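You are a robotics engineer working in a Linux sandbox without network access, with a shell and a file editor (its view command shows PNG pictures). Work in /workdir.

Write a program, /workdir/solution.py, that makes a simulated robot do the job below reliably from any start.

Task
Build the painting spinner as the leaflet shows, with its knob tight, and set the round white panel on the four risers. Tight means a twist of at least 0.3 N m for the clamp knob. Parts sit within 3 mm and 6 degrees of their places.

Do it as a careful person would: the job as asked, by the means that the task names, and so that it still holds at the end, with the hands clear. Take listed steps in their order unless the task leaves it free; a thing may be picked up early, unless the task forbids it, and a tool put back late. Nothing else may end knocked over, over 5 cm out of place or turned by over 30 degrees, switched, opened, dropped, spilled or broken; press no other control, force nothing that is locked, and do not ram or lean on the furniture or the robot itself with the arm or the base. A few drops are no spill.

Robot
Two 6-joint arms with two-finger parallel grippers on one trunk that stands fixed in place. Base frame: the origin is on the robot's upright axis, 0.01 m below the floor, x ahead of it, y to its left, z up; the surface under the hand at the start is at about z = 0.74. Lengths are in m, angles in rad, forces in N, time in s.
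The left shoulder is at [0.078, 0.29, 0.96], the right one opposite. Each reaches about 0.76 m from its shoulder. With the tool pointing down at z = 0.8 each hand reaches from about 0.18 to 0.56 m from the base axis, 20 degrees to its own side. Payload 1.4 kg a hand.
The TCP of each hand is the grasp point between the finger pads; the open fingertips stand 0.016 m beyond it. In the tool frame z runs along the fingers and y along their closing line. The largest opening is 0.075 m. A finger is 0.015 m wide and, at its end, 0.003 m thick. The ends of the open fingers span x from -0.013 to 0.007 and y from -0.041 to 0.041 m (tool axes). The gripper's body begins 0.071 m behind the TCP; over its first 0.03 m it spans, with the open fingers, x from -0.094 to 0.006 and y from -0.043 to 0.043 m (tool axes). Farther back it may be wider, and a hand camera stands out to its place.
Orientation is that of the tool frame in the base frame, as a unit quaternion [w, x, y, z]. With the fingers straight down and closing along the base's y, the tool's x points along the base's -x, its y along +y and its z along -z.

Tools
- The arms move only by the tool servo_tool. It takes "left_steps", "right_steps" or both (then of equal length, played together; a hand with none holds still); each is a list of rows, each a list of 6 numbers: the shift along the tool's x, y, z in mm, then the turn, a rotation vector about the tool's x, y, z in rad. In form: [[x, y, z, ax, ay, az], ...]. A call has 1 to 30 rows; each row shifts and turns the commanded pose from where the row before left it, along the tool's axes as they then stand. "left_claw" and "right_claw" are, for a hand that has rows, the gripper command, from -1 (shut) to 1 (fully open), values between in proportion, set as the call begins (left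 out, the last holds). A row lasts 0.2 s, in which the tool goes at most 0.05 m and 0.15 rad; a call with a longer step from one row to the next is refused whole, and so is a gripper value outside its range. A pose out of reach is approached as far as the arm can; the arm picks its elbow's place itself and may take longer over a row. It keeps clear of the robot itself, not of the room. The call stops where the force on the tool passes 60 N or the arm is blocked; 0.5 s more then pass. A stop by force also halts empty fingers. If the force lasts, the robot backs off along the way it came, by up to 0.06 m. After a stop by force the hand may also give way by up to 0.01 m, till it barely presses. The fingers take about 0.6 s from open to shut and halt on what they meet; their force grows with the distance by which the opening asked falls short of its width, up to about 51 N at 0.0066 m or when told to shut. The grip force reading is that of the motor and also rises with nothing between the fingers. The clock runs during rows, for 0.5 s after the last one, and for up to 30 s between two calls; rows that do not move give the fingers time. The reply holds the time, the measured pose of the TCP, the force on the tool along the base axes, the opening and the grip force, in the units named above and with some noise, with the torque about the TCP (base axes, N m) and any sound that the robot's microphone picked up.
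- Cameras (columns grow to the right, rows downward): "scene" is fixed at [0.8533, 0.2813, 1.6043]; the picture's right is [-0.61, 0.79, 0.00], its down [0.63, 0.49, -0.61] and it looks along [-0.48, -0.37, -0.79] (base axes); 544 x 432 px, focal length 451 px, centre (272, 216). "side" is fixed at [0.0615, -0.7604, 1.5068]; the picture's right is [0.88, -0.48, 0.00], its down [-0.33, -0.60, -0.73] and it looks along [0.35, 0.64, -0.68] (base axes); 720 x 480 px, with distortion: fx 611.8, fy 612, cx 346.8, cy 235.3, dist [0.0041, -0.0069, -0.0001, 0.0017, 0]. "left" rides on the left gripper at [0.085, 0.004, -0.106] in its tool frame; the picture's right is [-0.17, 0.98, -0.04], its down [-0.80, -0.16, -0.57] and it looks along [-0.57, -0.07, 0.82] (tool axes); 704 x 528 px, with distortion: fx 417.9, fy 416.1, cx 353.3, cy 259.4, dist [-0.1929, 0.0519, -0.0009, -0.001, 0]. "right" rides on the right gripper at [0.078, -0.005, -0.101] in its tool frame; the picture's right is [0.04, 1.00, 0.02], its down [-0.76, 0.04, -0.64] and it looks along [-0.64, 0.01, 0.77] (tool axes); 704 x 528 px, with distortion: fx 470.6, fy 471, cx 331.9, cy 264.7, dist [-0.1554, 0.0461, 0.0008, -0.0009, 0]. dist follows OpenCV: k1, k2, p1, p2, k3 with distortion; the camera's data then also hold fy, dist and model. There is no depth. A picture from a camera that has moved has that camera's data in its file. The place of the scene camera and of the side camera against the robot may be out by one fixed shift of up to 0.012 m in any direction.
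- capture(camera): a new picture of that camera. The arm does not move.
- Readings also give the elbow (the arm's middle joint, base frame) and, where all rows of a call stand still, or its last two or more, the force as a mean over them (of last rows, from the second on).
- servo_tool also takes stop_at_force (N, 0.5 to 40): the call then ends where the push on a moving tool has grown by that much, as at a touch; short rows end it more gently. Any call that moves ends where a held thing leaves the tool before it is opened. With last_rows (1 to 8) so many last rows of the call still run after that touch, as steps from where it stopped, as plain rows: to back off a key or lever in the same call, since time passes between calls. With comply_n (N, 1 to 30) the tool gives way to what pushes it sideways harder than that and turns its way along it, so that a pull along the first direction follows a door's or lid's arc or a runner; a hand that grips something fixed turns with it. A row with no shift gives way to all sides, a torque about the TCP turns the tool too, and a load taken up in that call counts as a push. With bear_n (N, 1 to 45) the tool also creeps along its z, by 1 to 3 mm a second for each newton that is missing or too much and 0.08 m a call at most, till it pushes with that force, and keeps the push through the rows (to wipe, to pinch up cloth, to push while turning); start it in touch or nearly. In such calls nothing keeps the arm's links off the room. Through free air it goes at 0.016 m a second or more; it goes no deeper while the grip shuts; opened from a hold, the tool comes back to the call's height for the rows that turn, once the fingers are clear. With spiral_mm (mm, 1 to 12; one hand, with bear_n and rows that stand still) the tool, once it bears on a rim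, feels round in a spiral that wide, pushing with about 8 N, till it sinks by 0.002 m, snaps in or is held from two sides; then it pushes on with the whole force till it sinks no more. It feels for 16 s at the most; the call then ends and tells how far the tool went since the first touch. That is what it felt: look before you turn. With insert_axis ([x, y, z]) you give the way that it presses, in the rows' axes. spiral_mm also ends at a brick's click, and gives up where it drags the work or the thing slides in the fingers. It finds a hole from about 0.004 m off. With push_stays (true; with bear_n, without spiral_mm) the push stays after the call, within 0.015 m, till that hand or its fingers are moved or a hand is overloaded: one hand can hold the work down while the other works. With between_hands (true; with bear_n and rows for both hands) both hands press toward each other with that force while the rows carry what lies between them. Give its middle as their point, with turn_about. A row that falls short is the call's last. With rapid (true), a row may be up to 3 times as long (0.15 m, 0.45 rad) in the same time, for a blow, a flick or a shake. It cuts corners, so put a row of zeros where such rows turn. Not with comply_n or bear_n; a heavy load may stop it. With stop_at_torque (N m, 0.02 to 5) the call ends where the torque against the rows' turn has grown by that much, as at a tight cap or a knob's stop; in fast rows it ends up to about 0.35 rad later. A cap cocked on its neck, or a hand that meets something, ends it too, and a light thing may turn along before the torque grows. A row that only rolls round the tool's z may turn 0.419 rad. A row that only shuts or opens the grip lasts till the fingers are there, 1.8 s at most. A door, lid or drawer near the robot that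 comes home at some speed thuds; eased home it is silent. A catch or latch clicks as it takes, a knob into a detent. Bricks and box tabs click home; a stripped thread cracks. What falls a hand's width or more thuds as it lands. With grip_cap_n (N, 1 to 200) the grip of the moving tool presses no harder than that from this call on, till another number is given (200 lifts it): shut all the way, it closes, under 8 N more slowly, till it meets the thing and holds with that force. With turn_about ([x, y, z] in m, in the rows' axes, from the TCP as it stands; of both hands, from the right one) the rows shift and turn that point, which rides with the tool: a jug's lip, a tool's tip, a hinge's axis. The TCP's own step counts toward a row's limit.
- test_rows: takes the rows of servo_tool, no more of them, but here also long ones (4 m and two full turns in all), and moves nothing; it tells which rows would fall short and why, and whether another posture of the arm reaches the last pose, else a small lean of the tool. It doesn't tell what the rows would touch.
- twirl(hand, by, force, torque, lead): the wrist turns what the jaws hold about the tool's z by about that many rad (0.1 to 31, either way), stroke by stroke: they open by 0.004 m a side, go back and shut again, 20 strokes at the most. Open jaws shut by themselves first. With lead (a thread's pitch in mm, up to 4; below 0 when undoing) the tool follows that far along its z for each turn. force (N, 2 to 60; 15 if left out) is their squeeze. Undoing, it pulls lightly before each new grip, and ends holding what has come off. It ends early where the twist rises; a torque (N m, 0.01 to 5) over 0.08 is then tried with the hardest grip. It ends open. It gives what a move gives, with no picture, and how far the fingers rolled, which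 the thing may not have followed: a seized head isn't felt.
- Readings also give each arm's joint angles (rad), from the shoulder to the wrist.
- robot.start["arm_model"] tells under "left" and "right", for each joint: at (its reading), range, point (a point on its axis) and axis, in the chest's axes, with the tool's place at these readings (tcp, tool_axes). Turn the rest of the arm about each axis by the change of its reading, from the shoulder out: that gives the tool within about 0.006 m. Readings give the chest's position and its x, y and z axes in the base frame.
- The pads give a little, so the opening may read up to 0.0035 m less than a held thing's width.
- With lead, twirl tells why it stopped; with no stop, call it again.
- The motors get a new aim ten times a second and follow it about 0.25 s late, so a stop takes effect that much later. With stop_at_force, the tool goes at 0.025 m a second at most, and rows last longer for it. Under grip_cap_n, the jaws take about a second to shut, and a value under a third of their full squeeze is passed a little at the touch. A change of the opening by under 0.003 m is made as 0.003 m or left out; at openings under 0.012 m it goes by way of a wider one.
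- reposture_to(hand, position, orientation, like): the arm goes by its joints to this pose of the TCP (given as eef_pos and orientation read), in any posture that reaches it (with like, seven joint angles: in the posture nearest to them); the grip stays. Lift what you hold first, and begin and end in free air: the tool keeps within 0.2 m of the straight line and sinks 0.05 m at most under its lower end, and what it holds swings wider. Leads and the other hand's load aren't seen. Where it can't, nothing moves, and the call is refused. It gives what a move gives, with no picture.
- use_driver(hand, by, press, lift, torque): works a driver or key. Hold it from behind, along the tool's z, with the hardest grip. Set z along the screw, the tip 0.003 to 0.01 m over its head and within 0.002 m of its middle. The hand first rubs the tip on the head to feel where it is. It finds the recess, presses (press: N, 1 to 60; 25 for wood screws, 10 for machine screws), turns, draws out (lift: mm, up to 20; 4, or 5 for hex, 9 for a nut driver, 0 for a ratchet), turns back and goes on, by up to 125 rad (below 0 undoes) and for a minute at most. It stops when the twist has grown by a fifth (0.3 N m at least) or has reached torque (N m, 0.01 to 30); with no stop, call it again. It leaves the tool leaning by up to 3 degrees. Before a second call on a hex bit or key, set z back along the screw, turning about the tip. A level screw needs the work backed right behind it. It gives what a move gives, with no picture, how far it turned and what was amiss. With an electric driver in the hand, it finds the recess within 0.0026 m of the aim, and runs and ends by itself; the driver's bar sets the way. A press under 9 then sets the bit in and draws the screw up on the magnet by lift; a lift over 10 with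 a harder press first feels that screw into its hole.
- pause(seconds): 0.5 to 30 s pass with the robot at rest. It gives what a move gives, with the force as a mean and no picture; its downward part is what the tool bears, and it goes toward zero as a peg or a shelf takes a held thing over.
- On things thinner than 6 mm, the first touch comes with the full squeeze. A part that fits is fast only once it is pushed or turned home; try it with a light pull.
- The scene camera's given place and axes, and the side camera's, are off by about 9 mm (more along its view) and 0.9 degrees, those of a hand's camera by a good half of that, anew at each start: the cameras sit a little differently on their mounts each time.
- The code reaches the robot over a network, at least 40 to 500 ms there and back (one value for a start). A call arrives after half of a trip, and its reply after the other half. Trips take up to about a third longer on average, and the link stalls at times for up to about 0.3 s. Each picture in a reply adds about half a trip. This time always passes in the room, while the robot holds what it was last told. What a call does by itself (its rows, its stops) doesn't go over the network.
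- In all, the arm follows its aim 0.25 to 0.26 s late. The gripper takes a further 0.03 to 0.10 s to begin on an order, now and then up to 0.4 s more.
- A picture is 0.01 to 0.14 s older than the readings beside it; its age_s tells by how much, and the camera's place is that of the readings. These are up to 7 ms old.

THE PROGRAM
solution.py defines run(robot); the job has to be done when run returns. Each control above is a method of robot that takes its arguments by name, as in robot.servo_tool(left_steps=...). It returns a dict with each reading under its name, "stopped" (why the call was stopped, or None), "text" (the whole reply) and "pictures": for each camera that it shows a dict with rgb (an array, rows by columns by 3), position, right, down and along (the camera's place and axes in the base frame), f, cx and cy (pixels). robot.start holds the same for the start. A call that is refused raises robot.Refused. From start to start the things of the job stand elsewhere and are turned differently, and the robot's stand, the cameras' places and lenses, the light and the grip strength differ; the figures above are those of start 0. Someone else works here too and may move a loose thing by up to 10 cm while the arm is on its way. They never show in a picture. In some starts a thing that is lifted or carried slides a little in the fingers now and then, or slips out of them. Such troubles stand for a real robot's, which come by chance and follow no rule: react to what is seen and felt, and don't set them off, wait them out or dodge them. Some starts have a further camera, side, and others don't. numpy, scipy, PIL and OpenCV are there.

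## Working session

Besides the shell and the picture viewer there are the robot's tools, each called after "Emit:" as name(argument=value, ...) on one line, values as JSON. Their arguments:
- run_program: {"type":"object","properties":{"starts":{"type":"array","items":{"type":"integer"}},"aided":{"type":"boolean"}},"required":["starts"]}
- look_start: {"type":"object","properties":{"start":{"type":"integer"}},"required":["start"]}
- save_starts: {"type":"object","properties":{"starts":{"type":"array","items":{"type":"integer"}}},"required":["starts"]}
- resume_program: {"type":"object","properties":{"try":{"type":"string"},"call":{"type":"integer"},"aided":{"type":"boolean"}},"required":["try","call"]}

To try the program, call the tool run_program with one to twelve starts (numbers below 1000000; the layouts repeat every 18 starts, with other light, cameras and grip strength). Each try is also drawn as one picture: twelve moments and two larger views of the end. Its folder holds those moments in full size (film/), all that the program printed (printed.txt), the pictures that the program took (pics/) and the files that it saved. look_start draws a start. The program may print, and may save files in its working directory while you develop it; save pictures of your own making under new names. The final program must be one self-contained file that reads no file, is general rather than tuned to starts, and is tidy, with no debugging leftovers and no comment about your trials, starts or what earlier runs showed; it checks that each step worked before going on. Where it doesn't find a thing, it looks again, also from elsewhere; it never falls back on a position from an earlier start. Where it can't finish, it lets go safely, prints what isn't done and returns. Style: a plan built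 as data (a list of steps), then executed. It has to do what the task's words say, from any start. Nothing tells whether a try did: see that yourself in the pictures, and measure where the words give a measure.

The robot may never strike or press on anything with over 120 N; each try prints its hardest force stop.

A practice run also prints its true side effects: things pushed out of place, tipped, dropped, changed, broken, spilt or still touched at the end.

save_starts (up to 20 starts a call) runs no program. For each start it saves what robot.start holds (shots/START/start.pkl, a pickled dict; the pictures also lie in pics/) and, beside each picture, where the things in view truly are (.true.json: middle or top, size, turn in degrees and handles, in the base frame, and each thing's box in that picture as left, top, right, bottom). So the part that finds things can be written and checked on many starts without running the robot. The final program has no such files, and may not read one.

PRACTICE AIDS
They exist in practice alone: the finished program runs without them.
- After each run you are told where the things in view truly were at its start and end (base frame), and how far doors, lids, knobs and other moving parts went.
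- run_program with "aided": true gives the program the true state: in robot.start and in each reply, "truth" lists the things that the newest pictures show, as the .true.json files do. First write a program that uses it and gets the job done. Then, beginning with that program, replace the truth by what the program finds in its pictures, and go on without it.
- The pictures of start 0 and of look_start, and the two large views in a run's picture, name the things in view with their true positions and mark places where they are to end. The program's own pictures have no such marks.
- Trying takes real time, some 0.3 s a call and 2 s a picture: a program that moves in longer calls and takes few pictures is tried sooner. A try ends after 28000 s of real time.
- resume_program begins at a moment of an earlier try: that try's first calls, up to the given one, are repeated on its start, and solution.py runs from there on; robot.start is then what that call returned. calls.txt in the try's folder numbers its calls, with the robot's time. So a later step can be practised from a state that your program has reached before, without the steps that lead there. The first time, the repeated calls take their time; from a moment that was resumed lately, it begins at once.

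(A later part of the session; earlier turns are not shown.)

Emit:
run_program(starts=[173,174,175,176,177,178,180,181,183,186,187,188], aided=true)

```text
start 173: the program ran to its end; ended at 920 s after 431 calls; force stops 0; side effects: none; picture: runs/037_start173/film.png
truly, at the start (base frame, m): spacer collar middle [0.355, -0.119, 0.746], turned 135.0 degrees; ball bearing middle [0.427, 0.232, 0.744], turned -151.0 degrees; drip shield middle [0.542, 0.34, 0.738], turned 85.0 degrees; spinner hub middle [0.378, -0.034, 0.768], turned 121.0 degrees; wide washer middle [0.456, 0.185, 0.753], turned 89.0 degrees; spinner arm middle [0.469, 0.044, 0.745], turned -169.0 degrees; spinner arm middle [0.46, 0.129, 0.745], turned 19.0 degrees; panel riser middle [0.377, -0.217, 0.767], turned 128.0 degrees; panel riser middle [0.429, -0.217, 0.767], turned -118.0 degrees; panel riser middle [0.481, -0.217, 0.767], turned -132.0 degrees; panel riser middle [0.534, -0.218, 0.767], turned -53.0 degrees; round painting panel middle [0.516, -0.347, 0.797], turned -170.0 degrees; clamp knob middle [0.362, 0.236, 0.747], turned 145.0 degrees; spinner foot middle [0.492, -0.08, 0.78], turned -90.0 degrees; spinner work board middle [0.482, -0.08, 0.757], turned -90.0 degrees
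truly, at the end (base frame, m): spacer collar middle [0.492, -0.08, 0.769], turned -72.0 degrees; ball bearing middle [0.492, -0.08, 0.782], turned -124.0 degrees; drip shield middle [0.492, -0.08, 0.793], turned -49.0 degrees; spinner hub middle [0.492, -0.08, 0.827], turned 71.0 degrees; wide washer middle [0.456, 0.185, 0.753], turned 89.0 degrees; spinner arm middle [0.492, -0.08, 0.84], turned -109.0 degrees; spinner arm middle [0.5, -0.083, 0.852], turned -19.0 degrees; panel riser middle [0.377, -0.217, 0.767], turned 128.0 degrees; panel riser middle [0.429, -0.217, 0.767], turned -118.0 degrees; panel riser middle [0.481, -0.217, 0.767], turned -132.0 degrees; panel riser middle [0.534, -0.218, 0.767], turned -53.0 degrees; round painting panel middle [0.516, -0.347, 0.797], turned -170.0 degrees; clamp knob middle [0.362, 0.236, 0.747], turned 145.0 degrees; spinner work board middle [0.483, -0.08, 0.757], turned -90.0 degrees; spinner foot middle [0.492, -0.08, 0.78], turned -90.0 degrees
Could not yet lay an arm in the hub, notch up: the spinner arm is not where it was
Could not yet lay the other arm across it, notch down: the spinner arm doesn't sit in its place
Could not yet lay the other arm across it, notch down: the fingers missed the spinner arm
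Could not yet lay the other arm across it, notch down: there is no way to bring the spinner arm to its place
Could not yet lay the other arm across it, notch down: there is no way to bring the spinner arm to its place
Could not yet lay the other arm across it, notch down: there is no way to bring the spinner arm to its place
Could not yet lay the other arm across it, notch down: there is no way to bring the spinner arm to its place
Could not yet lay the other arm across it, notch down: there is no way to bring the spinner arm to its place
Could not yet lay the other arm across it, notch down: there is no way to bring the spinner arm to its place
Could not yet lay the other arm across it, notch down: there is no way to bring the spinner arm to its place
Not done: lay the other arm across it, notch down; put the washer on the stud; screw the clamp knob tight; set riser 1 in its arm's middle hole; set riser 2 in its arm's middle hole; set riser 3 in its arm's middle hole; set riser 4 in its arm's middle hole; see that all four risers stand; lay the panel on the risers

start 174: the program ran to its end; ended at 1424 s after 813 calls; force stops 0; side effects: none; picture: runs/037_start174/film.png
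truly, at the start (base frame, m): spacer collar middle [0.717, 0.229, 0.763], turned -59.0 degrees; ball bearing middle [0.638, 0.329, 0.746], turned -24.0 degrees; drip shield middle [0.415, 0.189, 0.756], turned 144.0 degrees; spinner hub middle [0.47, 0.259, 0.784], turned 178.0 degrees; wide washer middle [0.557, 0.176, 0.77], turned -98.0 degrees; spinner arm middle [0.586, 0.024, 0.762], turned -14.0 degrees; spinner arm middle [0.561, 0.116, 0.762], turned 174.0 degrees; panel riser middle [0.446, -0.215, 0.783], turned -33.0 degrees; panel riser middle [0.498, -0.219, 0.783], turned 110.0 degrees; panel riser middle [0.549, -0.224, 0.783], turned 168.0 degrees; panel riser middle [0.601, -0.228, 0.783], turned 67.0 degrees; round painting panel middle [0.555, -0.345, 0.812], turned -82.0 degrees; clamp knob middle [0.502, 0.199, 0.763], turned -45.0 degrees; spinner foot middle [0.57, -0.089, 0.796], turned -95.0 degrees
truly, at the end (base frame, m): spacer collar middle [0.571, -0.088, 0.785], turned -129.0 degrees; ball bearing middle [0.571, -0.088, 0.798], turned 50.0 degrees; drip shield middle [0.571, -0.088, 0.808], turned 14.0 degrees; spinner hub middle [0.571, -0.088, 0.842], turned 67.0 degrees; wide washer middle [0.571, -0.087, 0.863], turned 115.0 degrees; spinner arm middle [0.571, -0.088, 0.855], turned 158.0 degrees; spinner arm middle [0.571, -0.088, 0.855], turned -112.0 degrees; panel riser middle [0.609, 0.004, 0.875], turned 47.0 degrees; panel riser middle [0.664, -0.126, 0.875], turned -6.0 degrees; panel riser middle [0.48, -0.051, 0.876], turned 54.0 degrees; panel riser middle [0.533, -0.18, 0.876], turned 62.0 degrees; round painting panel middle [0.571, -0.088, 0.892], turned -95.0 degrees; clamp knob middle [0.571, -0.088, 0.873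], turned -68.0 degrees; spinner work board middle [0.561, -0.088, 0.773], turned -95.0 degrees; spinner foot middle [0.571, -0.088, 0.796], turned -95.0 degrees
The spinner is built.

start 175: the program ran to its end; ended at 1389 s after 662 calls; force stops 0; side effects: none; picture: runs/037_start175/film.png
truly, at the start (base frame, m): spacer collar middle [0.428, 0.268, 0.753], turned -120.0 degrees; ball bearing middle [0.364, 0.192, 0.752], turned -24.0 degrees; drip shield middle [0.524, 0.241, 0.751], turned -128.0 degrees; spinner hub middle [0.483, 0.322, 0.775], turned 159.0 degrees; wide washer middle [0.477, 0.198, 0.761], turned -99.0 degrees; spinner arm middle [0.465, 0.082, 0.752], turned 174.0 degrees; spinner arm middle [0.505, 0.125, 0.752], turned 178.0 degrees; panel riser middle [0.389, -0.206, 0.774], turned -18.0 degrees; panel riser middle [0.442, -0.207, 0.774], turned 148.0 degrees; panel riser middle [0.494, -0.209, 0.774], turned -177.0 degrees; panel riser middle [0.547, -0.211, 0.774], turned -64.0 degrees; round painting panel middle [0.517, -0.347, 0.804], turned -6.0 degrees; clamp knob middle [0.332, 0.161, 0.747], turned -141.0 degrees; spinner foot middle [0.508, -0.071, 0.788], turned -92.0 degrees; spinner work board middle [0.499, -0.07, 0.764], turned -92.0 degrees
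truly, at the end (base frame, m): spacer collar middle [0.509, -0.071, 0.776], turned -120.0 degrees; ball bearing middle [0.509, -0.07, 0.79], turned -103.0 degrees; drip shield middle [0.508, -0.071, 0.8], turned -157.0 degrees; spinner hub middle [0.509, -0.071, 0.835], turned -148.0 degrees; wide washer middle [0.509, -0.071, 0.856], turned -79.0 degrees; spinner arm middle [0.508, -0.071, 0.848], turned -147.0 degrees; spinner arm middle [0.509, -0.071, 0.848], turned -58.0 degrees; panel riser middle [0.423, -0.126, 0.868], turned 59.0 degrees; panel riser middle [0.455, 0.015, 0.869], turned 153.0 degrees; panel riser middle [0.593, -0.016, 0.869], turned -87.0 degrees; panel riser middle [0.562, -0.157, 0.868], turned -77.0 degrees; round painting panel middle [0.507, -0.071, 0.885], turned 30.0 degrees; clamp knob middle [0.509, -0.071, 0.866], turned 25.0 degrees; spinner work board middle [0.499, -0.07, 0.764], turned -92.0 degrees; spinner foot middle [0.509, -0.071, 0.788], turned -92.0 degrees
The spinner is built.

start 176: the program ran to its end; ended at 1363 s after 698 calls; force stops 0; side effects: none; picture: runs/037_start176/film.png
truly, at the start (base frame, m): spacer collar middle [0.26, 0.372, 0.742], turned -76.0 degrees; ball bearing middle [0.365, 0.231, 0.755], turned 94.0 degrees; drip shield middle [0.405, 0.308, 0.754], turned -123.0 degrees; spinner hub middle [0.547, 0.216, 0.779], turned 21.0 degrees; wide washer middle [0.42, 0.199, 0.764], turned 91.0 degrees; spinner arm middle [0.455, 0.057, 0.756], turned -174.0 degrees; spinner arm middle [0.435, 0.143, 0.756], turned -178.0 degrees; panel riser middle [0.382, -0.207, 0.777], turned 61.0 degrees; panel riser middle [0.434, -0.202, 0.777], turned 36.0 degrees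; panel riser middle [0.486, -0.197, 0.777], turned 106.0 degrees; panel riser middle [0.537, -0.192, 0.777], turned -37.0 degrees; round painting panel middle [0.533, -0.346, 0.807], turned 66.0 degrees; clamp knob middle [0.518, 0.369, 0.749], turned -175.0 degrees; spinner foot middle [0.482, -0.06, 0.791], turned -85.0 degrees; spinner work board middle [0.473, -0.061, 0.768], turned -85.0 degrees
truly, at the end (base frame, m): spacer collar middle [0.483, -0.06, 0.78], turned 138.0 degrees; ball bearing middle [0.483, -0.06, 0.793], turned 13.0 degrees; drip shield middle [0.483, -0.061, 0.803], turned 111.0 degrees; spinner hub middle [0.483, -0.061, 0.837], turned 31.0 degrees; wide washer middle [0.483, -0.061, 0.858], turned -63.0 degrees; spinner arm middle [0.483, -0.061, 0.85], turned -149.0 degrees; spinner arm middle [0.483, -0.06, 0.85], turned 122.0 degrees; panel riser middle [0.535, -0.145, 0.87], turned -4.0 degrees; panel riser middle [0.568, -0.009, 0.871], turned 14.0 degrees; panel riser middle [0.397, -0.112, 0.871], turned -125.0 degrees; panel riser middle [0.43, 0.025, 0.87], turned 164.0 degrees; round painting panel middle [0.483, -0.06, 0.887], turned 91.0 degrees; clamp knob middle [0.483, -0.061, 0.868], turned -18.0 degrees; spinner work board middle [0.473, -0.061, 0.768], turned -85.0 degrees; spinner foot middle [0.483, -0.06, 0.791], turned -85.0 degrees
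Could not yet put the hub on the spindle: the hub is not where it was
The spinner is built.

start 177: the program ran to its end; ended at 1295 s after 715 calls; force stops 0; side effects: none; picture: runs/037_start177/film.png
truly, at the start (base frame, m): spacer collar middle [0.415, 0.151, 0.748], turned -91.0 degrees; ball bearing middle [0.312, 0.32, 0.746], turned 77.0 degrees; drip shield middle [0.605, 0.19, 0.745], turned -93.0 degrees; spinner hub middle [0.576, 0.274, 0.77], turned -92.0 degrees; wide washer middle [0.437, 0.184, 0.755], turned -105.0 degrees; spinner arm middle [0.476, 0.056, 0.747], turned -172.0 degrees; spinner arm middle [0.454, 0.111, 0.747], turned -168.0 degrees; panel riser middle [0.358, -0.216, 0.768], turned 18.0 degrees; panel riser middle [0.41, -0.217, 0.768], turned -13.0 degrees; panel riser middle [0.462, -0.217, 0.768], turned -133.0 degrees; panel riser middle [0.514, -0.218, 0.768], turned -88.0 degrees; round painting panel middle [0.493, -0.359, 0.798], turned -52.0 degrees; clamp knob middle [0.318, 0.198, 0.748], turned -90.0 degrees; spinner foot middle [0.473, -0.081, 0.782], turned -91.0 degrees; spinner work board middle [0.463, -0.081, 0.759], turned -91.0 degrees
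truly, at the end (base frame, m): spacer collar middle [0.474, -0.081, 0.77], turned -172.0 degrees; ball bearing middle [0.474, -0.08, 0.784], turned 94.0 degrees; drip shield middle [0.473, -0.081, 0.794], turned 178.0 degrees; spinner hub middle [0.473, -0.081, 0.828], turned -59.0 degrees; wide washer middle [0.473, -0.081, 0.849], turned -162.0 degrees; spinner arm middle [0.473, -0.081, 0.841], turned -149.0 degrees; spinner arm middle [0.473, -0.08, 0.841], turned 122.0 degrees; panel riser middle [0.526, -0.165, 0.861], turned -132.0 degrees; panel riser middle [0.558, -0.028, 0.861], turned -11.0 degrees; panel riser middle [0.42, 0.004, 0.861], turned -7.0 degrees; panel riser middle [0.388, -0.132, 0.861], turned -129.0 degrees; round painting panel middle [0.474, -0.081, 0.878], turned -17.0 degrees; clamp knob middle [0.473, -0.081, 0.859], turned -33.0 degrees; spinner work board middle [0.464, -0.081, 0.759], turned -91.0 degrees; spinner foot middle [0.473, -0.081, 0.782], turned -91.0 degrees
Could not yet put the hub on the spindle: the hub is not where it was
The spinner is built.

start 178: the program ran to its end; ended at 1221 s after 655 calls; force stops 0; side effects: none; picture: runs/037_start178/film.png
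truly, at the start (base frame, m): spacer collar middle [0.566, 0.07, 0.744], turned -163.0 degrees; ball bearing middle [0.389, 0.068, 0.742], turned 109.0 degrees; drip shield middle [0.357, -0.106, 0.741], turned -93.0 degrees; spinner hub middle [0.552, -0.095, 0.765], turned 15.0 degrees; wide washer middle [0.49, 0.037, 0.751], turned 101.0 degrees; spinner arm middle [0.608, 0.185, 0.732], turned -5.0 degrees; spinner arm middle [0.5, -0.038, 0.743], turned -180.0 degrees; panel riser middle [0.385, -0.358, 0.764], turned 45.0 degrees; panel riser middle [0.437, -0.361, 0.764], turned 104.0 degrees; panel riser middle [0.488, -0.365, 0.764], turned -166.0 degrees; panel riser middle [0.54, -0.369, 0.764], turned -154.0 degrees; round painting panel middle [0.488, -0.538, 0.794], turned -92.0 degrees; clamp knob middle [0.431, -0.1, 0.744], turned 67.0 degrees; spinner foot middle [0.508, -0.229, 0.778], turned -94.0 degrees; spinner work board middle [0.498, -0.229, 0.755], turned -94.0 degrees; spinner leaflet middle [0.783, -0.279, 0.858], turned -95.0 degrees
truly, at the end (base frame, m): spacer collar middle [0.508, -0.229, 0.766], turned 111.0 degrees; ball bearing middle [0.508, -0.229, 0.779], turned 69.0 degrees; drip shield middle [0.508, -0.229, 0.79], turned 47.0 degrees; spinner hub middle [0.508, -0.229, 0.824], turned 12.0 degrees; wide washer middle [0.508, -0.229, 0.845], turned 27.0 degrees; spinner arm middle [0.508, -0.229, 0.837], turned -167.0 degrees; spinner arm middle [0.508, -0.229, 0.837], turned 103.0 degrees; panel riser middle [0.53, -0.326, 0.857], turned -55.0 degrees; panel riser middle [0.605, -0.207, 0.857], turned 124.0 degrees; panel riser middle [0.41, -0.251, 0.857], turned 140.0 degrees; panel riser middle [0.486, -0.132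, 0.857], turned 49.0 degrees; round painting panel middle [0.508, -0.229, 0.874], turned -54.0 degrees; clamp knob middle [0.508, -0.229, 0.854], turned 82.0 degrees; spinner work board middle [0.498, -0.229, 0.755], turned -94.0 degrees; spinner foot middle [0.508, -0.229, 0.778], turned -94.0 degrees
The spinner is built.

start 180: the program ran to its end; ended at 1279 s after 736 calls; force stops 0; side effects: none; picture: runs/037_start180/film.png
truly, at the start (base frame, m): spacer collar middle [0.31, 0.21, 0.762], turned -139.0 degrees; ball bearing middle [0.575, 0.118, 0.761], turned -116.0 degrees; drip shield middle [0.402, 0.273, 0.745], turned -113.0 degrees; spinner hub middle [0.524, 0.235, 0.784], turned -151.0 degrees; wide washer middle [0.403, 0.102, 0.77], turned -97.0 degrees; spinner arm middle [0.454, -0.03, 0.762], turned -170.0 degrees; spinner arm middle [0.44, 0.025, 0.762], turned -170.0 degrees; panel riser middle [0.363, -0.305, 0.783], turned -17.0 degrees; panel riser middle [0.415, -0.3, 0.783], turned 21.0 degrees; panel riser middle [0.467, -0.295, 0.783], turned 154.0 degrees; panel riser middle [0.519, -0.291, 0.783], turned -67.0 degrees; round painting panel middle [0.501, -0.424, 0.813], turned -15.0 degrees; clamp knob middle [0.261, 0.067, 0.756], turned 144.0 degrees; spinner foot middle [0.464, -0.158, 0.796], turned -85.0 degrees; spinner work board middle [0.455, -0.159, 0.773], turned -85.0 degrees
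truly, at the end (base frame, m): spacer collar middle [0.465, -0.158, 0.785], turned 148.0 degrees; ball bearing middle [0.465, -0.158, 0.798], turned 148.0 degrees; drip shield middle [0.464, -0.158, 0.809], turned -117.0 degrees; spinner hub middle [0.464, -0.158, 0.843], turned 115.0 degrees; wide washer middle [0.465, -0.159, 0.864], turned -168.0 degrees; spinner arm middle [0.465, -0.159, 0.856], turned -155.0 degrees; spinner arm middle [0.465, -0.159, 0.856], turned 116.0 degrees; panel riser middle [0.421, -0.069, 0.876], turned -157.0 degrees; panel riser middle [0.555, -0.117, 0.876], turned 32.0 degrees; panel riser middle [0.374, -0.201, 0.876], turned -105.0 degrees; panel riser middle [0.508, -0.249, 0.876], turned -166.0 degrees; round painting panel middle [0.463, -0.158, 0.893], turned 16.0 degrees; clamp knob middle [0.464, -0.158, 0.873], turned -169.0 degrees; spinner work board middle [0.455, -0.159, 0.773], turned -85.0 degrees; spinner foot middle [0.465, -0.158, 0.796], turned -85.0 degrees
Could not yet put the ball bearing on the collar: the ball bearing is not where it was
The spinner is built.

start 181: the program ran to its end; ended at 1267 s after 715 calls; force stops 0; side effects: none; picture: runs/037_start181/film.png
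truly, at the start (base frame, m): spacer collar middle [0.539, 0.316, 0.746], turned 87.0 degrees; ball bearing middle [0.317, 0.153, 0.744], turned 172.0 degrees; drip shield middle [0.559, 0.177, 0.74], turned 90.0 degrees; spinner hub middle [0.436, 0.311, 0.767], turned 13.0 degrees; wide washer middle [0.365, 0.175, 0.753], turned 89.0 degrees; spinner arm middle [0.404, 0.044, 0.745], turned 174.0 degrees; spinner arm middle [0.407, 0.094, 0.745], turned 180.0 degrees; panel riser middle [0.294, -0.223, 0.766], turned 52.0 degrees; panel riser middle [0.345, -0.222, 0.766], turned 19.0 degrees; panel riser middle [0.397, -0.222, 0.766], turned -8.0 degrees; panel riser middle [0.448, -0.221, 0.766], turned -28.0 degrees; round painting panel middle [0.405, -0.394, 0.795], turned -130.0 degrees; clamp knob middle [0.531, -0.016, 0.746], turned -22.0 degrees; spinner foot middle [0.405, -0.086, 0.779], turned -89.0 degrees; spinner work board middle [0.395, -0.086, 0.756], turned -89.0 degrees
truly, at the end (base frame, m): spacer collar middle [0.405, -0.088, 0.768], turned 47.0 degrees; ball bearing middle [0.405, -0.088, 0.781], turned 92.0 degrees; drip shield middle [0.405, -0.088, 0.791], turned 67.0 degrees; spinner hub middle [0.405, -0.088, 0.825], turned 41.0 degrees; wide washer middle [0.405, -0.087, 0.846], turned 31.0 degrees; spinner arm middle [0.405, -0.088, 0.838], turned 132.0 degrees; spinner arm middle [0.405, -0.088, 0.838], turned -140.0 degrees; panel riser middle [0.481, -0.023, 0.858], turned 36.0 degrees; panel riser middle [0.471, -0.161, 0.858], turned -178.0 degrees; panel riser middle [0.339, -0.014, 0.858], turned 126.0 degrees; panel riser middle [0.33, -0.152, 0.858], turned 0.0 degrees; round painting panel middle [0.404, -0.086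, 0.874], turned -105.0 degrees; clamp knob middle [0.405, -0.088, 0.855], turned -32.0 degrees; spinner work board middle [0.395, -0.086, 0.756], turned -89.0 degrees; spinner foot middle [0.405, -0.087, 0.779], turned -90.0 degrees
The spinner is built.

start 183: the program ran to its end; ended at 1341 s after 698 calls; force stops 0; side effects: none; picture: runs/037_start183/film.png
truly, at the start (base frame, m): spacer collar middle [0.203, 0.268, 0.739], turned -157.0 degrees; ball bearing middle [0.232, 0.018, 0.752], turned -166.0 degrees; drip shield middle [0.557, 0.297, 0.746], turned 143.0 degrees; spinner hub middle [0.501, 0.225, 0.776], turned -131.0 degrees; wide washer middle [0.352, 0.23, 0.761], turned -89.0 degrees; spinner arm middle [0.382, 0.117, 0.753], turned -178.0 degrees; spinner arm middle [0.381, 0.158, 0.753], turned -180.0 degrees; panel riser middle [0.278, -0.177, 0.775], turned -54.0 degrees; panel riser middle [0.331, -0.177, 0.775], turned -81.0 degrees; panel riser middle [0.383, -0.176, 0.775], turned -95.0 degrees; panel riser middle [0.436, -0.176, 0.775], turned 41.0 degrees; round painting panel middle [0.402, -0.345, 0.805], turned 72.0 degrees; clamp knob middle [0.411, 0.232, 0.755], turned 47.0 degrees; spinner foot middle [0.392, -0.038, 0.789], turned -90.0 degrees; spinner work board middle [0.382, -0.038, 0.765], turned -90.0 degrees; spinner leaflet middle [0.683, -0.027, 0.869], turned -86.0 degrees
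truly, at the end (base frame, m): spacer collar middle [0.397, -0.039, 0.777], turned 27.0 degrees; ball bearing middle [0.397, -0.039, 0.791], turned 88.0 degrees; drip shield middle [0.397, -0.039, 0.801], turned 95.0 degrees; spinner hub middle [0.397, -0.039, 0.835], turned 130.0 degrees; wide washer middle [0.397, -0.039, 0.857], turned 101.0 degrees; spinner arm middle [0.397, -0.039, 0.849], turned 130.0 degrees; spinner arm middle [0.397, -0.039, 0.849], turned 41.0 degrees; panel riser middle [0.321, -0.105, 0.869], turned -84.0 degrees; panel riser middle [0.474, 0.027, 0.869], turned 145.0 degrees; panel riser middle [0.462, -0.116, 0.869], turned 25.0 degrees; panel riser middle [0.332, 0.039, 0.869], turned -4.0 degrees; round painting panel middle [0.397, -0.039, 0.886], turned 90.0 degrees; clamp knob middle [0.397, -0.039, 0.866], turned -94.0 degrees; spinner work board middle [0.383, -0.038, 0.765], turned -90.0 degrees; spinner foot middle [0.397, -0.039, 0.789], turned -91.0 degrees
Could not yet lay an arm in the hub, notch up: the left arm stopped short: stopped in row 7 (left hand): the held thing left the tool; the commanded pose is now the measured one
The spinner is built.

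start 186: the program ran to its end; ended at 1489 s after 707 calls; force stops 0; side effects: none; picture: runs/037_start186/film.png
truly, at the start (base frame, m): spacer collar middle [0.569, 0.182, 0.749], turned 20.0 degrees; ball bearing middle [0.635, 0.103, 0.743], turned -57.0 degrees; drip shield middle [0.436, 0.243, 0.746], turned -17.0 degrees; spinner hub middle [0.577, 0.236, 0.77], turned 156.0 degrees; wide washer middle [0.443, 0.109, 0.756], turned -116.0 degrees; spinner arm middle [0.45, -0.04, 0.748], turned -179.0 degrees; spinner arm middle [0.479, 0.026, 0.748], turned -7.0 degrees; panel riser middle [0.335, -0.277, 0.769], turned 143.0 degrees; panel riser middle [0.386, -0.282, 0.769], turned -147.0 degrees; panel riser middle [0.437, -0.286, 0.769], turned -39.0 degrees; panel riser middle [0.488, -0.29, 0.769], turned -157.0 degrees; round painting panel middle [0.417, -0.446, 0.798], turned -71.0 degrees; clamp knob middle [0.305, -0.157, 0.749], turned -161.0 degrees; spinner foot middle [0.457, -0.152, 0.782], turned -95.0 degrees; spinner work board middle [0.448, -0.152, 0.76], turned -95.0 degrees
truly, at the end (base frame, m): spacer collar middle [0.458, -0.153, 0.771], turned -81.0 degrees; ball bearing middle [0.458, -0.152, 0.784], turned -21.0 degrees; drip shield middle [0.457, -0.153, 0.794], turned -139.0 degrees; spinner hub middle [0.457, -0.153, 0.828], turned 114.0 degrees; wide washer middle [0.458, -0.153, 0.848], turned -92.0 degrees; spinner arm middle [0.458, -0.153, 0.841], turned -156.0 degrees; spinner arm middle [0.458, -0.153, 0.841], turned -65.0 degrees; panel riser middle [0.499, -0.242, 0.861], turned -15.0 degrees; panel riser middle [0.548, -0.113, 0.861], turned -142.0 degrees; panel riser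 middle [0.368, -0.192, 0.861], turned -93.0 degrees; panel riser middle [0.416, -0.063, 0.861], turned 0.0 degrees; round painting panel middle [0.457, -0.152, 0.877], turned -50.0 degrees; clamp knob middle [0.457, -0.153, 0.858], turned -36.0 degrees; spinner work board middle [0.448, -0.152, 0.76], turned -95.0 degrees; spinner foot middle [0.458, -0.153, 0.782], turned -95.0 degrees
The spinner is built.

start 187: the program ran to its end; ended at 1396 s after 676 calls; force stops 0; side effects: none; picture: runs/037_start187/film.png
truly, at the start (base frame, m): spacer collar middle [0.24, 0.131, 0.745], turned 162.0 degrees; ball bearing middle [0.447, 0.112, 0.759], turned -98.0 degrees; drip shield middle [0.284, 0.242, 0.758], turned -5.0 degrees; spinner hub middle [0.567, 0.138, 0.783], turned -11.0 degrees; wide washer middle [0.395, 0.13, 0.768], turned -79.0 degrees; spinner arm middle [0.272, -0.103, 0.76], turned 95.0 degrees; spinner arm middle [0.423, 0.049, 0.76], turned 0.0 degrees; panel riser middle [0.322, -0.284, 0.782], turned 35.0 degrees; panel riser middle [0.375, -0.283, 0.782], turned 14.0 degrees; panel riser middle [0.429, -0.283, 0.782], turned -93.0 degrees; panel riser middle [0.482, -0.282, 0.782], turned -23.0 degrees; round painting panel middle [0.451, -0.453, 0.812], turned -137.0 degrees; clamp knob middle [0.516, 0.229, 0.761], turned 35.0 degrees; spinner foot middle [0.437, -0.142, 0.796], turned -89.0 degrees; spinner work board middle [0.427, -0.142, 0.772], turned -89.0 degrees; spinner leaflet middle [0.711, -0.151, 0.875], turned -89.0 degrees
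truly, at the end (base frame, m): spacer collar middle [0.437, -0.142, 0.784], turned 85.0 degrees; ball bearing middle [0.437, -0.143, 0.798], turned 152.0 degrees; drip shield middle [0.437, -0.143, 0.808], turned -121.0 degrees; spinner hub middle [0.437, -0.142, 0.843], turned -60.0 degrees; wide washer middle [0.437, -0.143, 0.865], turned -154.0 degrees; spinner arm middle [0.437, -0.142, 0.857], turned -59.0 degrees; spinner arm middle [0.437, -0.142, 0.857], turned 30.0 degrees; panel riser middle [0.49, -0.23, 0.877], turned 19.0 degrees; panel riser middle [0.525, -0.091, 0.877], turned 14.0 degrees; panel riser middle [0.348, -0.194, 0.877], turned 11.0 degrees; panel riser middle [0.384, -0.054, 0.877], turned 140.0 degrees; round painting panel middle [0.436, -0.143, 0.894], turned -98.0 degrees; clamp knob middle [0.437, -0.142, 0.874], turned 165.0 degrees; spinner work board middle [0.427, -0.142, 0.772], turned -89.0 degrees; spinner foot middle [0.437, -0.142, 0.796], turned -89.0 degrees
Could not yet lay an arm in the hub, notch up: the right arm stopped short: stopped in row 6 (right hand): the held thing left the tool; the commanded pose is now the measured one
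The spinner is built.

start 188: the program ran to its end; ended at 1311 s after 733 calls; force stops 0; side effects: none; picture: runs/037_start188/film.png
truly, at the start (base frame, m): spacer collar middle [0.325, -0.049, 0.747], turned 143.0 degrees; ball bearing middle [0.641, 0.129, 0.754], turned 103.0 degrees; drip shield middle [0.484, 0.183, 0.753], turned -170.0 degrees; spinner hub middle [0.553, 0.349, 0.757], turned -14.0 degrees; wide washer middle [0.465, 0.133, 0.763], turned 95.0 degrees; spinner arm middle [0.502, -0.021, 0.755], turned -171.0 degrees; spinner arm middle [0.485, 0.07, 0.755], turned 169.0 degrees; panel riser middle [0.401, -0.262, 0.775], turned 142.0 degrees; panel riser middle [0.451, -0.26, 0.775], turned -20.0 degrees; panel riser middle [0.502, -0.259, 0.775], turned 89.0 degrees; panel riser middle [0.553, -0.258, 0.775], turned 26.0 degrees; round painting panel middle [0.514, -0.423, 0.805], turned -100.0 degrees; clamp knob middle [0.476, 0.293, 0.741], turned -155.0 degrees; spinner work board middle [0.499, -0.125, 0.766], turned -89.0 degrees
truly, at the end (base frame, m): spacer collar middle [0.509, -0.125, 0.778], turned 54.0 degrees; ball bearing middle [0.508, -0.125, 0.791], turned 78.0 degrees; drip shield middle [0.508, -0.124, 0.801], turned -125.0 degrees; spinner hub middle [0.509, -0.124, 0.834], turned 6.0 degrees; wide washer middle [0.509, -0.124, 0.855], turned 103.0 degrees; spinner arm middle [0.509, -0.125, 0.847], turned -83.0 degrees; spinner arm middle [0.509, -0.125, 0.847], turned -174.0 degrees; panel riser middle [0.606, -0.114, 0.867], turned 175.0 degrees; panel riser middle [0.497, -0.027, 0.867], turned 52.0 degrees; panel riser middle [0.521, -0.222, 0.867], turned 87.0 degrees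; panel riser middle [0.411, -0.135, 0.867], turned 86.0 degrees; round painting panel middle [0.508, -0.125, 0.883], turned -63.0 degrees; clamp knob middle [0.509, -0.124, 0.864], turned 37.0 degrees; spinner work board middle [0.499, -0.125, 0.766], turned -89.0 degrees; spinner foot middle [0.509, -0.125, 0.789], turned -89.0 degrees
Could not yet lay an arm in the hub, notch up: the right arm stopped short: stopped in row 5 (right hand): the held thing left the tool; the commanded pose is now the measured one
The spinner is built.
```

```bash
cd /workdir && ls && ls runs | tail -15 && wc -l src/*.py && W=170 dev/tr 037_start173 | grep -n "arm\|spoke" | head -60
```

```text
build.py
dev
hist
pics
runs
shots
solution.py
src
start0
tt.py
035_start172
036_start166
037_start173
037_start174
037_start175
037_start176
037_start177
037_start178
037_start180
037_start181
037_start183
037_start186
037_start187
037_start188
S
   138 src/10_base.py
   105 src/20_kin.py
   239 src/30_shapes.py
   258 src/40_vision.py
   127 src/45_parts.py
   180 src/50_arm.py
   290 src/60_bench.py
   191 src/65_finder.py
   372 src/70_hands.py
   657 src/80_build.py
    46 src/90_run.py
  2603 total
11:43 fit#11 found spinner arm sc .75 n1759 [472.6 42.1 749.2] tilt .0 [True] ['ar(469 44 745 y-169 t0)']
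12:43 fit#12 found spinner arm sc .73 n1642 [463.7 127.1 749.3] tilt 179.9 [True] ['ar(460 129 745 y19 t180)']
116:187 take spinner arm right .86 lean 8.03 8.00
117:192 fit#31 confirm spinner arm sc .13 n232 [472.2 36.9 749.2] tilt .0 [-.49 -5.26 -0.] [.22]
118:192 TROUBLE lay an arm in the hub, notch up the spinner arm is not where it was ['fit_part', 'take', 'reach_for', 'approach', 'refresh', 'refresh']
130:207 fit#32 fallen spinner arm sc .03 n930 [498.9 -70.6 862.9] tilt .5
131:214 fit#33 found spinner arm sc .74 n1031 [525.9 70.5 750.1] tilt .1 [True] ['ar(522 74 745 y-168 t0)']
132:214 take spinner arm right 1.94 lean 24.07 24.00
133:219 fit#34 confirm spinner arm sc .68 n265 [525.1 71.8 750.] tilt .1 [-.85 1.36 -.04] [.68]
135:226 fit#35 held spinner arm sc .65 n199 [525.8 70.5 769.1] tilt .5 [-1.79 -.66 .91 .28 -.04 .78]
140:231 fit#36 held spinner arm sc .59 n469 [495.8 -82.9 886.3] tilt .3 [-.16 .08 -.08 -.13 -.09 -.11]
154:246 fit#37 seated spinner arm sc .66 n560 [494.9 -82.2 844.] tilt .2 [.04 -.08 -.05 -.06 -.2 -0.] ['ar(492 -80 840 y-109 t0)']
155:246 CHECKPOINT lay an arm in the hub, notch up wall 683 cpu 85 rss 340
156:246 take spinner arm right 1.57 lean 24.08 24.00
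157:251 fit#38 confirm spinner arm sc .71 n284 [463.9 126.8 749.3] tilt 179.9 [.17 -.21 .01] [.71]
159:258 fit#39 held spinner arm sc .62 n224 [462. 125.8 768.2] tilt 179.3 [-.69 -.35 .47 .03 .22 .53]
165:263 fit#40 held spinner arm sc .55 n572 [495.7 -79.7 880.3] tilt 179.7 [.21 0 -.42 .08 .11 -.13]
192:324 fit#41 seated spinner arm sc .06 n706 [495.7 -82.7 853.1] tilt 170.8 [.36 .16 9.06 9.02 -1.3 .08] ['ar(500 -83 852 y-19 t146)']
200:332 fit#42 seated spinner arm sc .02 n966 [495.2 -83.1 844.] tilt 176.2 [.03 -.45 -.11 1.32 3.57 -.05] ['ar(500 -83 852 y-19 t146)']
201:332 TROUBLE lay the other arm across it, notch down the spinner arm doesn't sit in its place ['fit_part', 'check_seated', 'inspect']
215:345 fit#43 fallen spinner arm sc .05 n973 [498.5 -81.2 851.4] tilt 177.8
216:357 fit#44 found spinner arm sc .50 n1518 [646.7 105.6 757.4] tilt 53.1 [True] ['ar(492 -80 840 y-109 t0)']
217:357 fetch spinner arm plan_detour inf
218:357 fetch spinner arm plan_turning 11.78
219:357 fetch spinner arm plan_clearing 11.78
220:357 take spinner arm left 11.78 lean 36.87 44.24
221:361 fit#45 confirm spinner arm sc .64 n170 [646.8 103.5 757.4] tilt 52.6 [.09 -2.1 -0.] [.63]
223:371 TROUBLE lay the other arm across it, notch down the fingers missed the spinner arm ['fit_part', 'fetch', 'turn_over', 'take', 'close_on']
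231:388 fit#46 found spinner arm sc .54 n912 [645.7 79.8 757.4] tilt 49.5 [True] ['ar(492 -80 840 y-109 t0)']
232:388 fetch spinner arm plan_detour inf
233:388 fetch spinner arm plan_turning inf
234:388 fetch spinner arm plan_clearing inf
235:388 fetch spinner arm plan_drag inf
236:388 TROUBLE lay the other arm across it, notch down there is no way to bring the spinner arm to its place ['fit_part', 'fetch']
244:395 fetch spinner arm plan_detour inf
245:395 fetch spinner arm plan_turning inf
246:395 fetch spinner arm plan_clearing inf
247:395 fetch spinner arm plan_drag inf
248:395 TROUBLE lay the other arm across it, notch down there is no way to bring the spinner arm to its place ['fit_part', 'fetch']
256:402 fetch spinner arm plan_detour inf
257:402 fetch spinner arm plan_turning inf
258:402 fetch spinner arm plan_clearing inf
259:402 fetch spinner arm plan_drag inf
260:402 TROUBLE lay the other arm across it, notch down there is no way to bring the spinner arm to its place ['fit_part', 'fetch']
268:409 fetch spinner arm plan_detour inf
269:409 fetch spinner arm plan_turning inf
270:409 fetch spinner arm plan_clearing inf
271:409 fetch spinner arm plan_drag inf
272:409 TROUBLE lay the other arm across it, notch down there is no way to bring the spinner arm to its place ['fit_part', 'fetch']
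280:416 fetch spinner arm plan_detour inf
281:416 fetch spinner arm plan_turning inf
282:416 fetch spinner arm plan_clearing inf
283:416 fetch spinner arm plan_drag inf
284:416 TROUBLE lay the other arm across it, notch down there is no way to bring the spinner arm to its place ['fit_part', 'fetch']
292:423 fetch spinner arm plan_detour inf
293:423 fetch spinner arm plan_turning inf
294:423 fetch spinner arm plan_clearing inf
295:423 fetch spinner arm plan_drag inf
296:423 TROUBLE lay the other arm across it, notch down there is no way to bring the spinner arm to its place ['fit_part', 'fetch']
304:430 fetch spinner arm plan_detour inf
```

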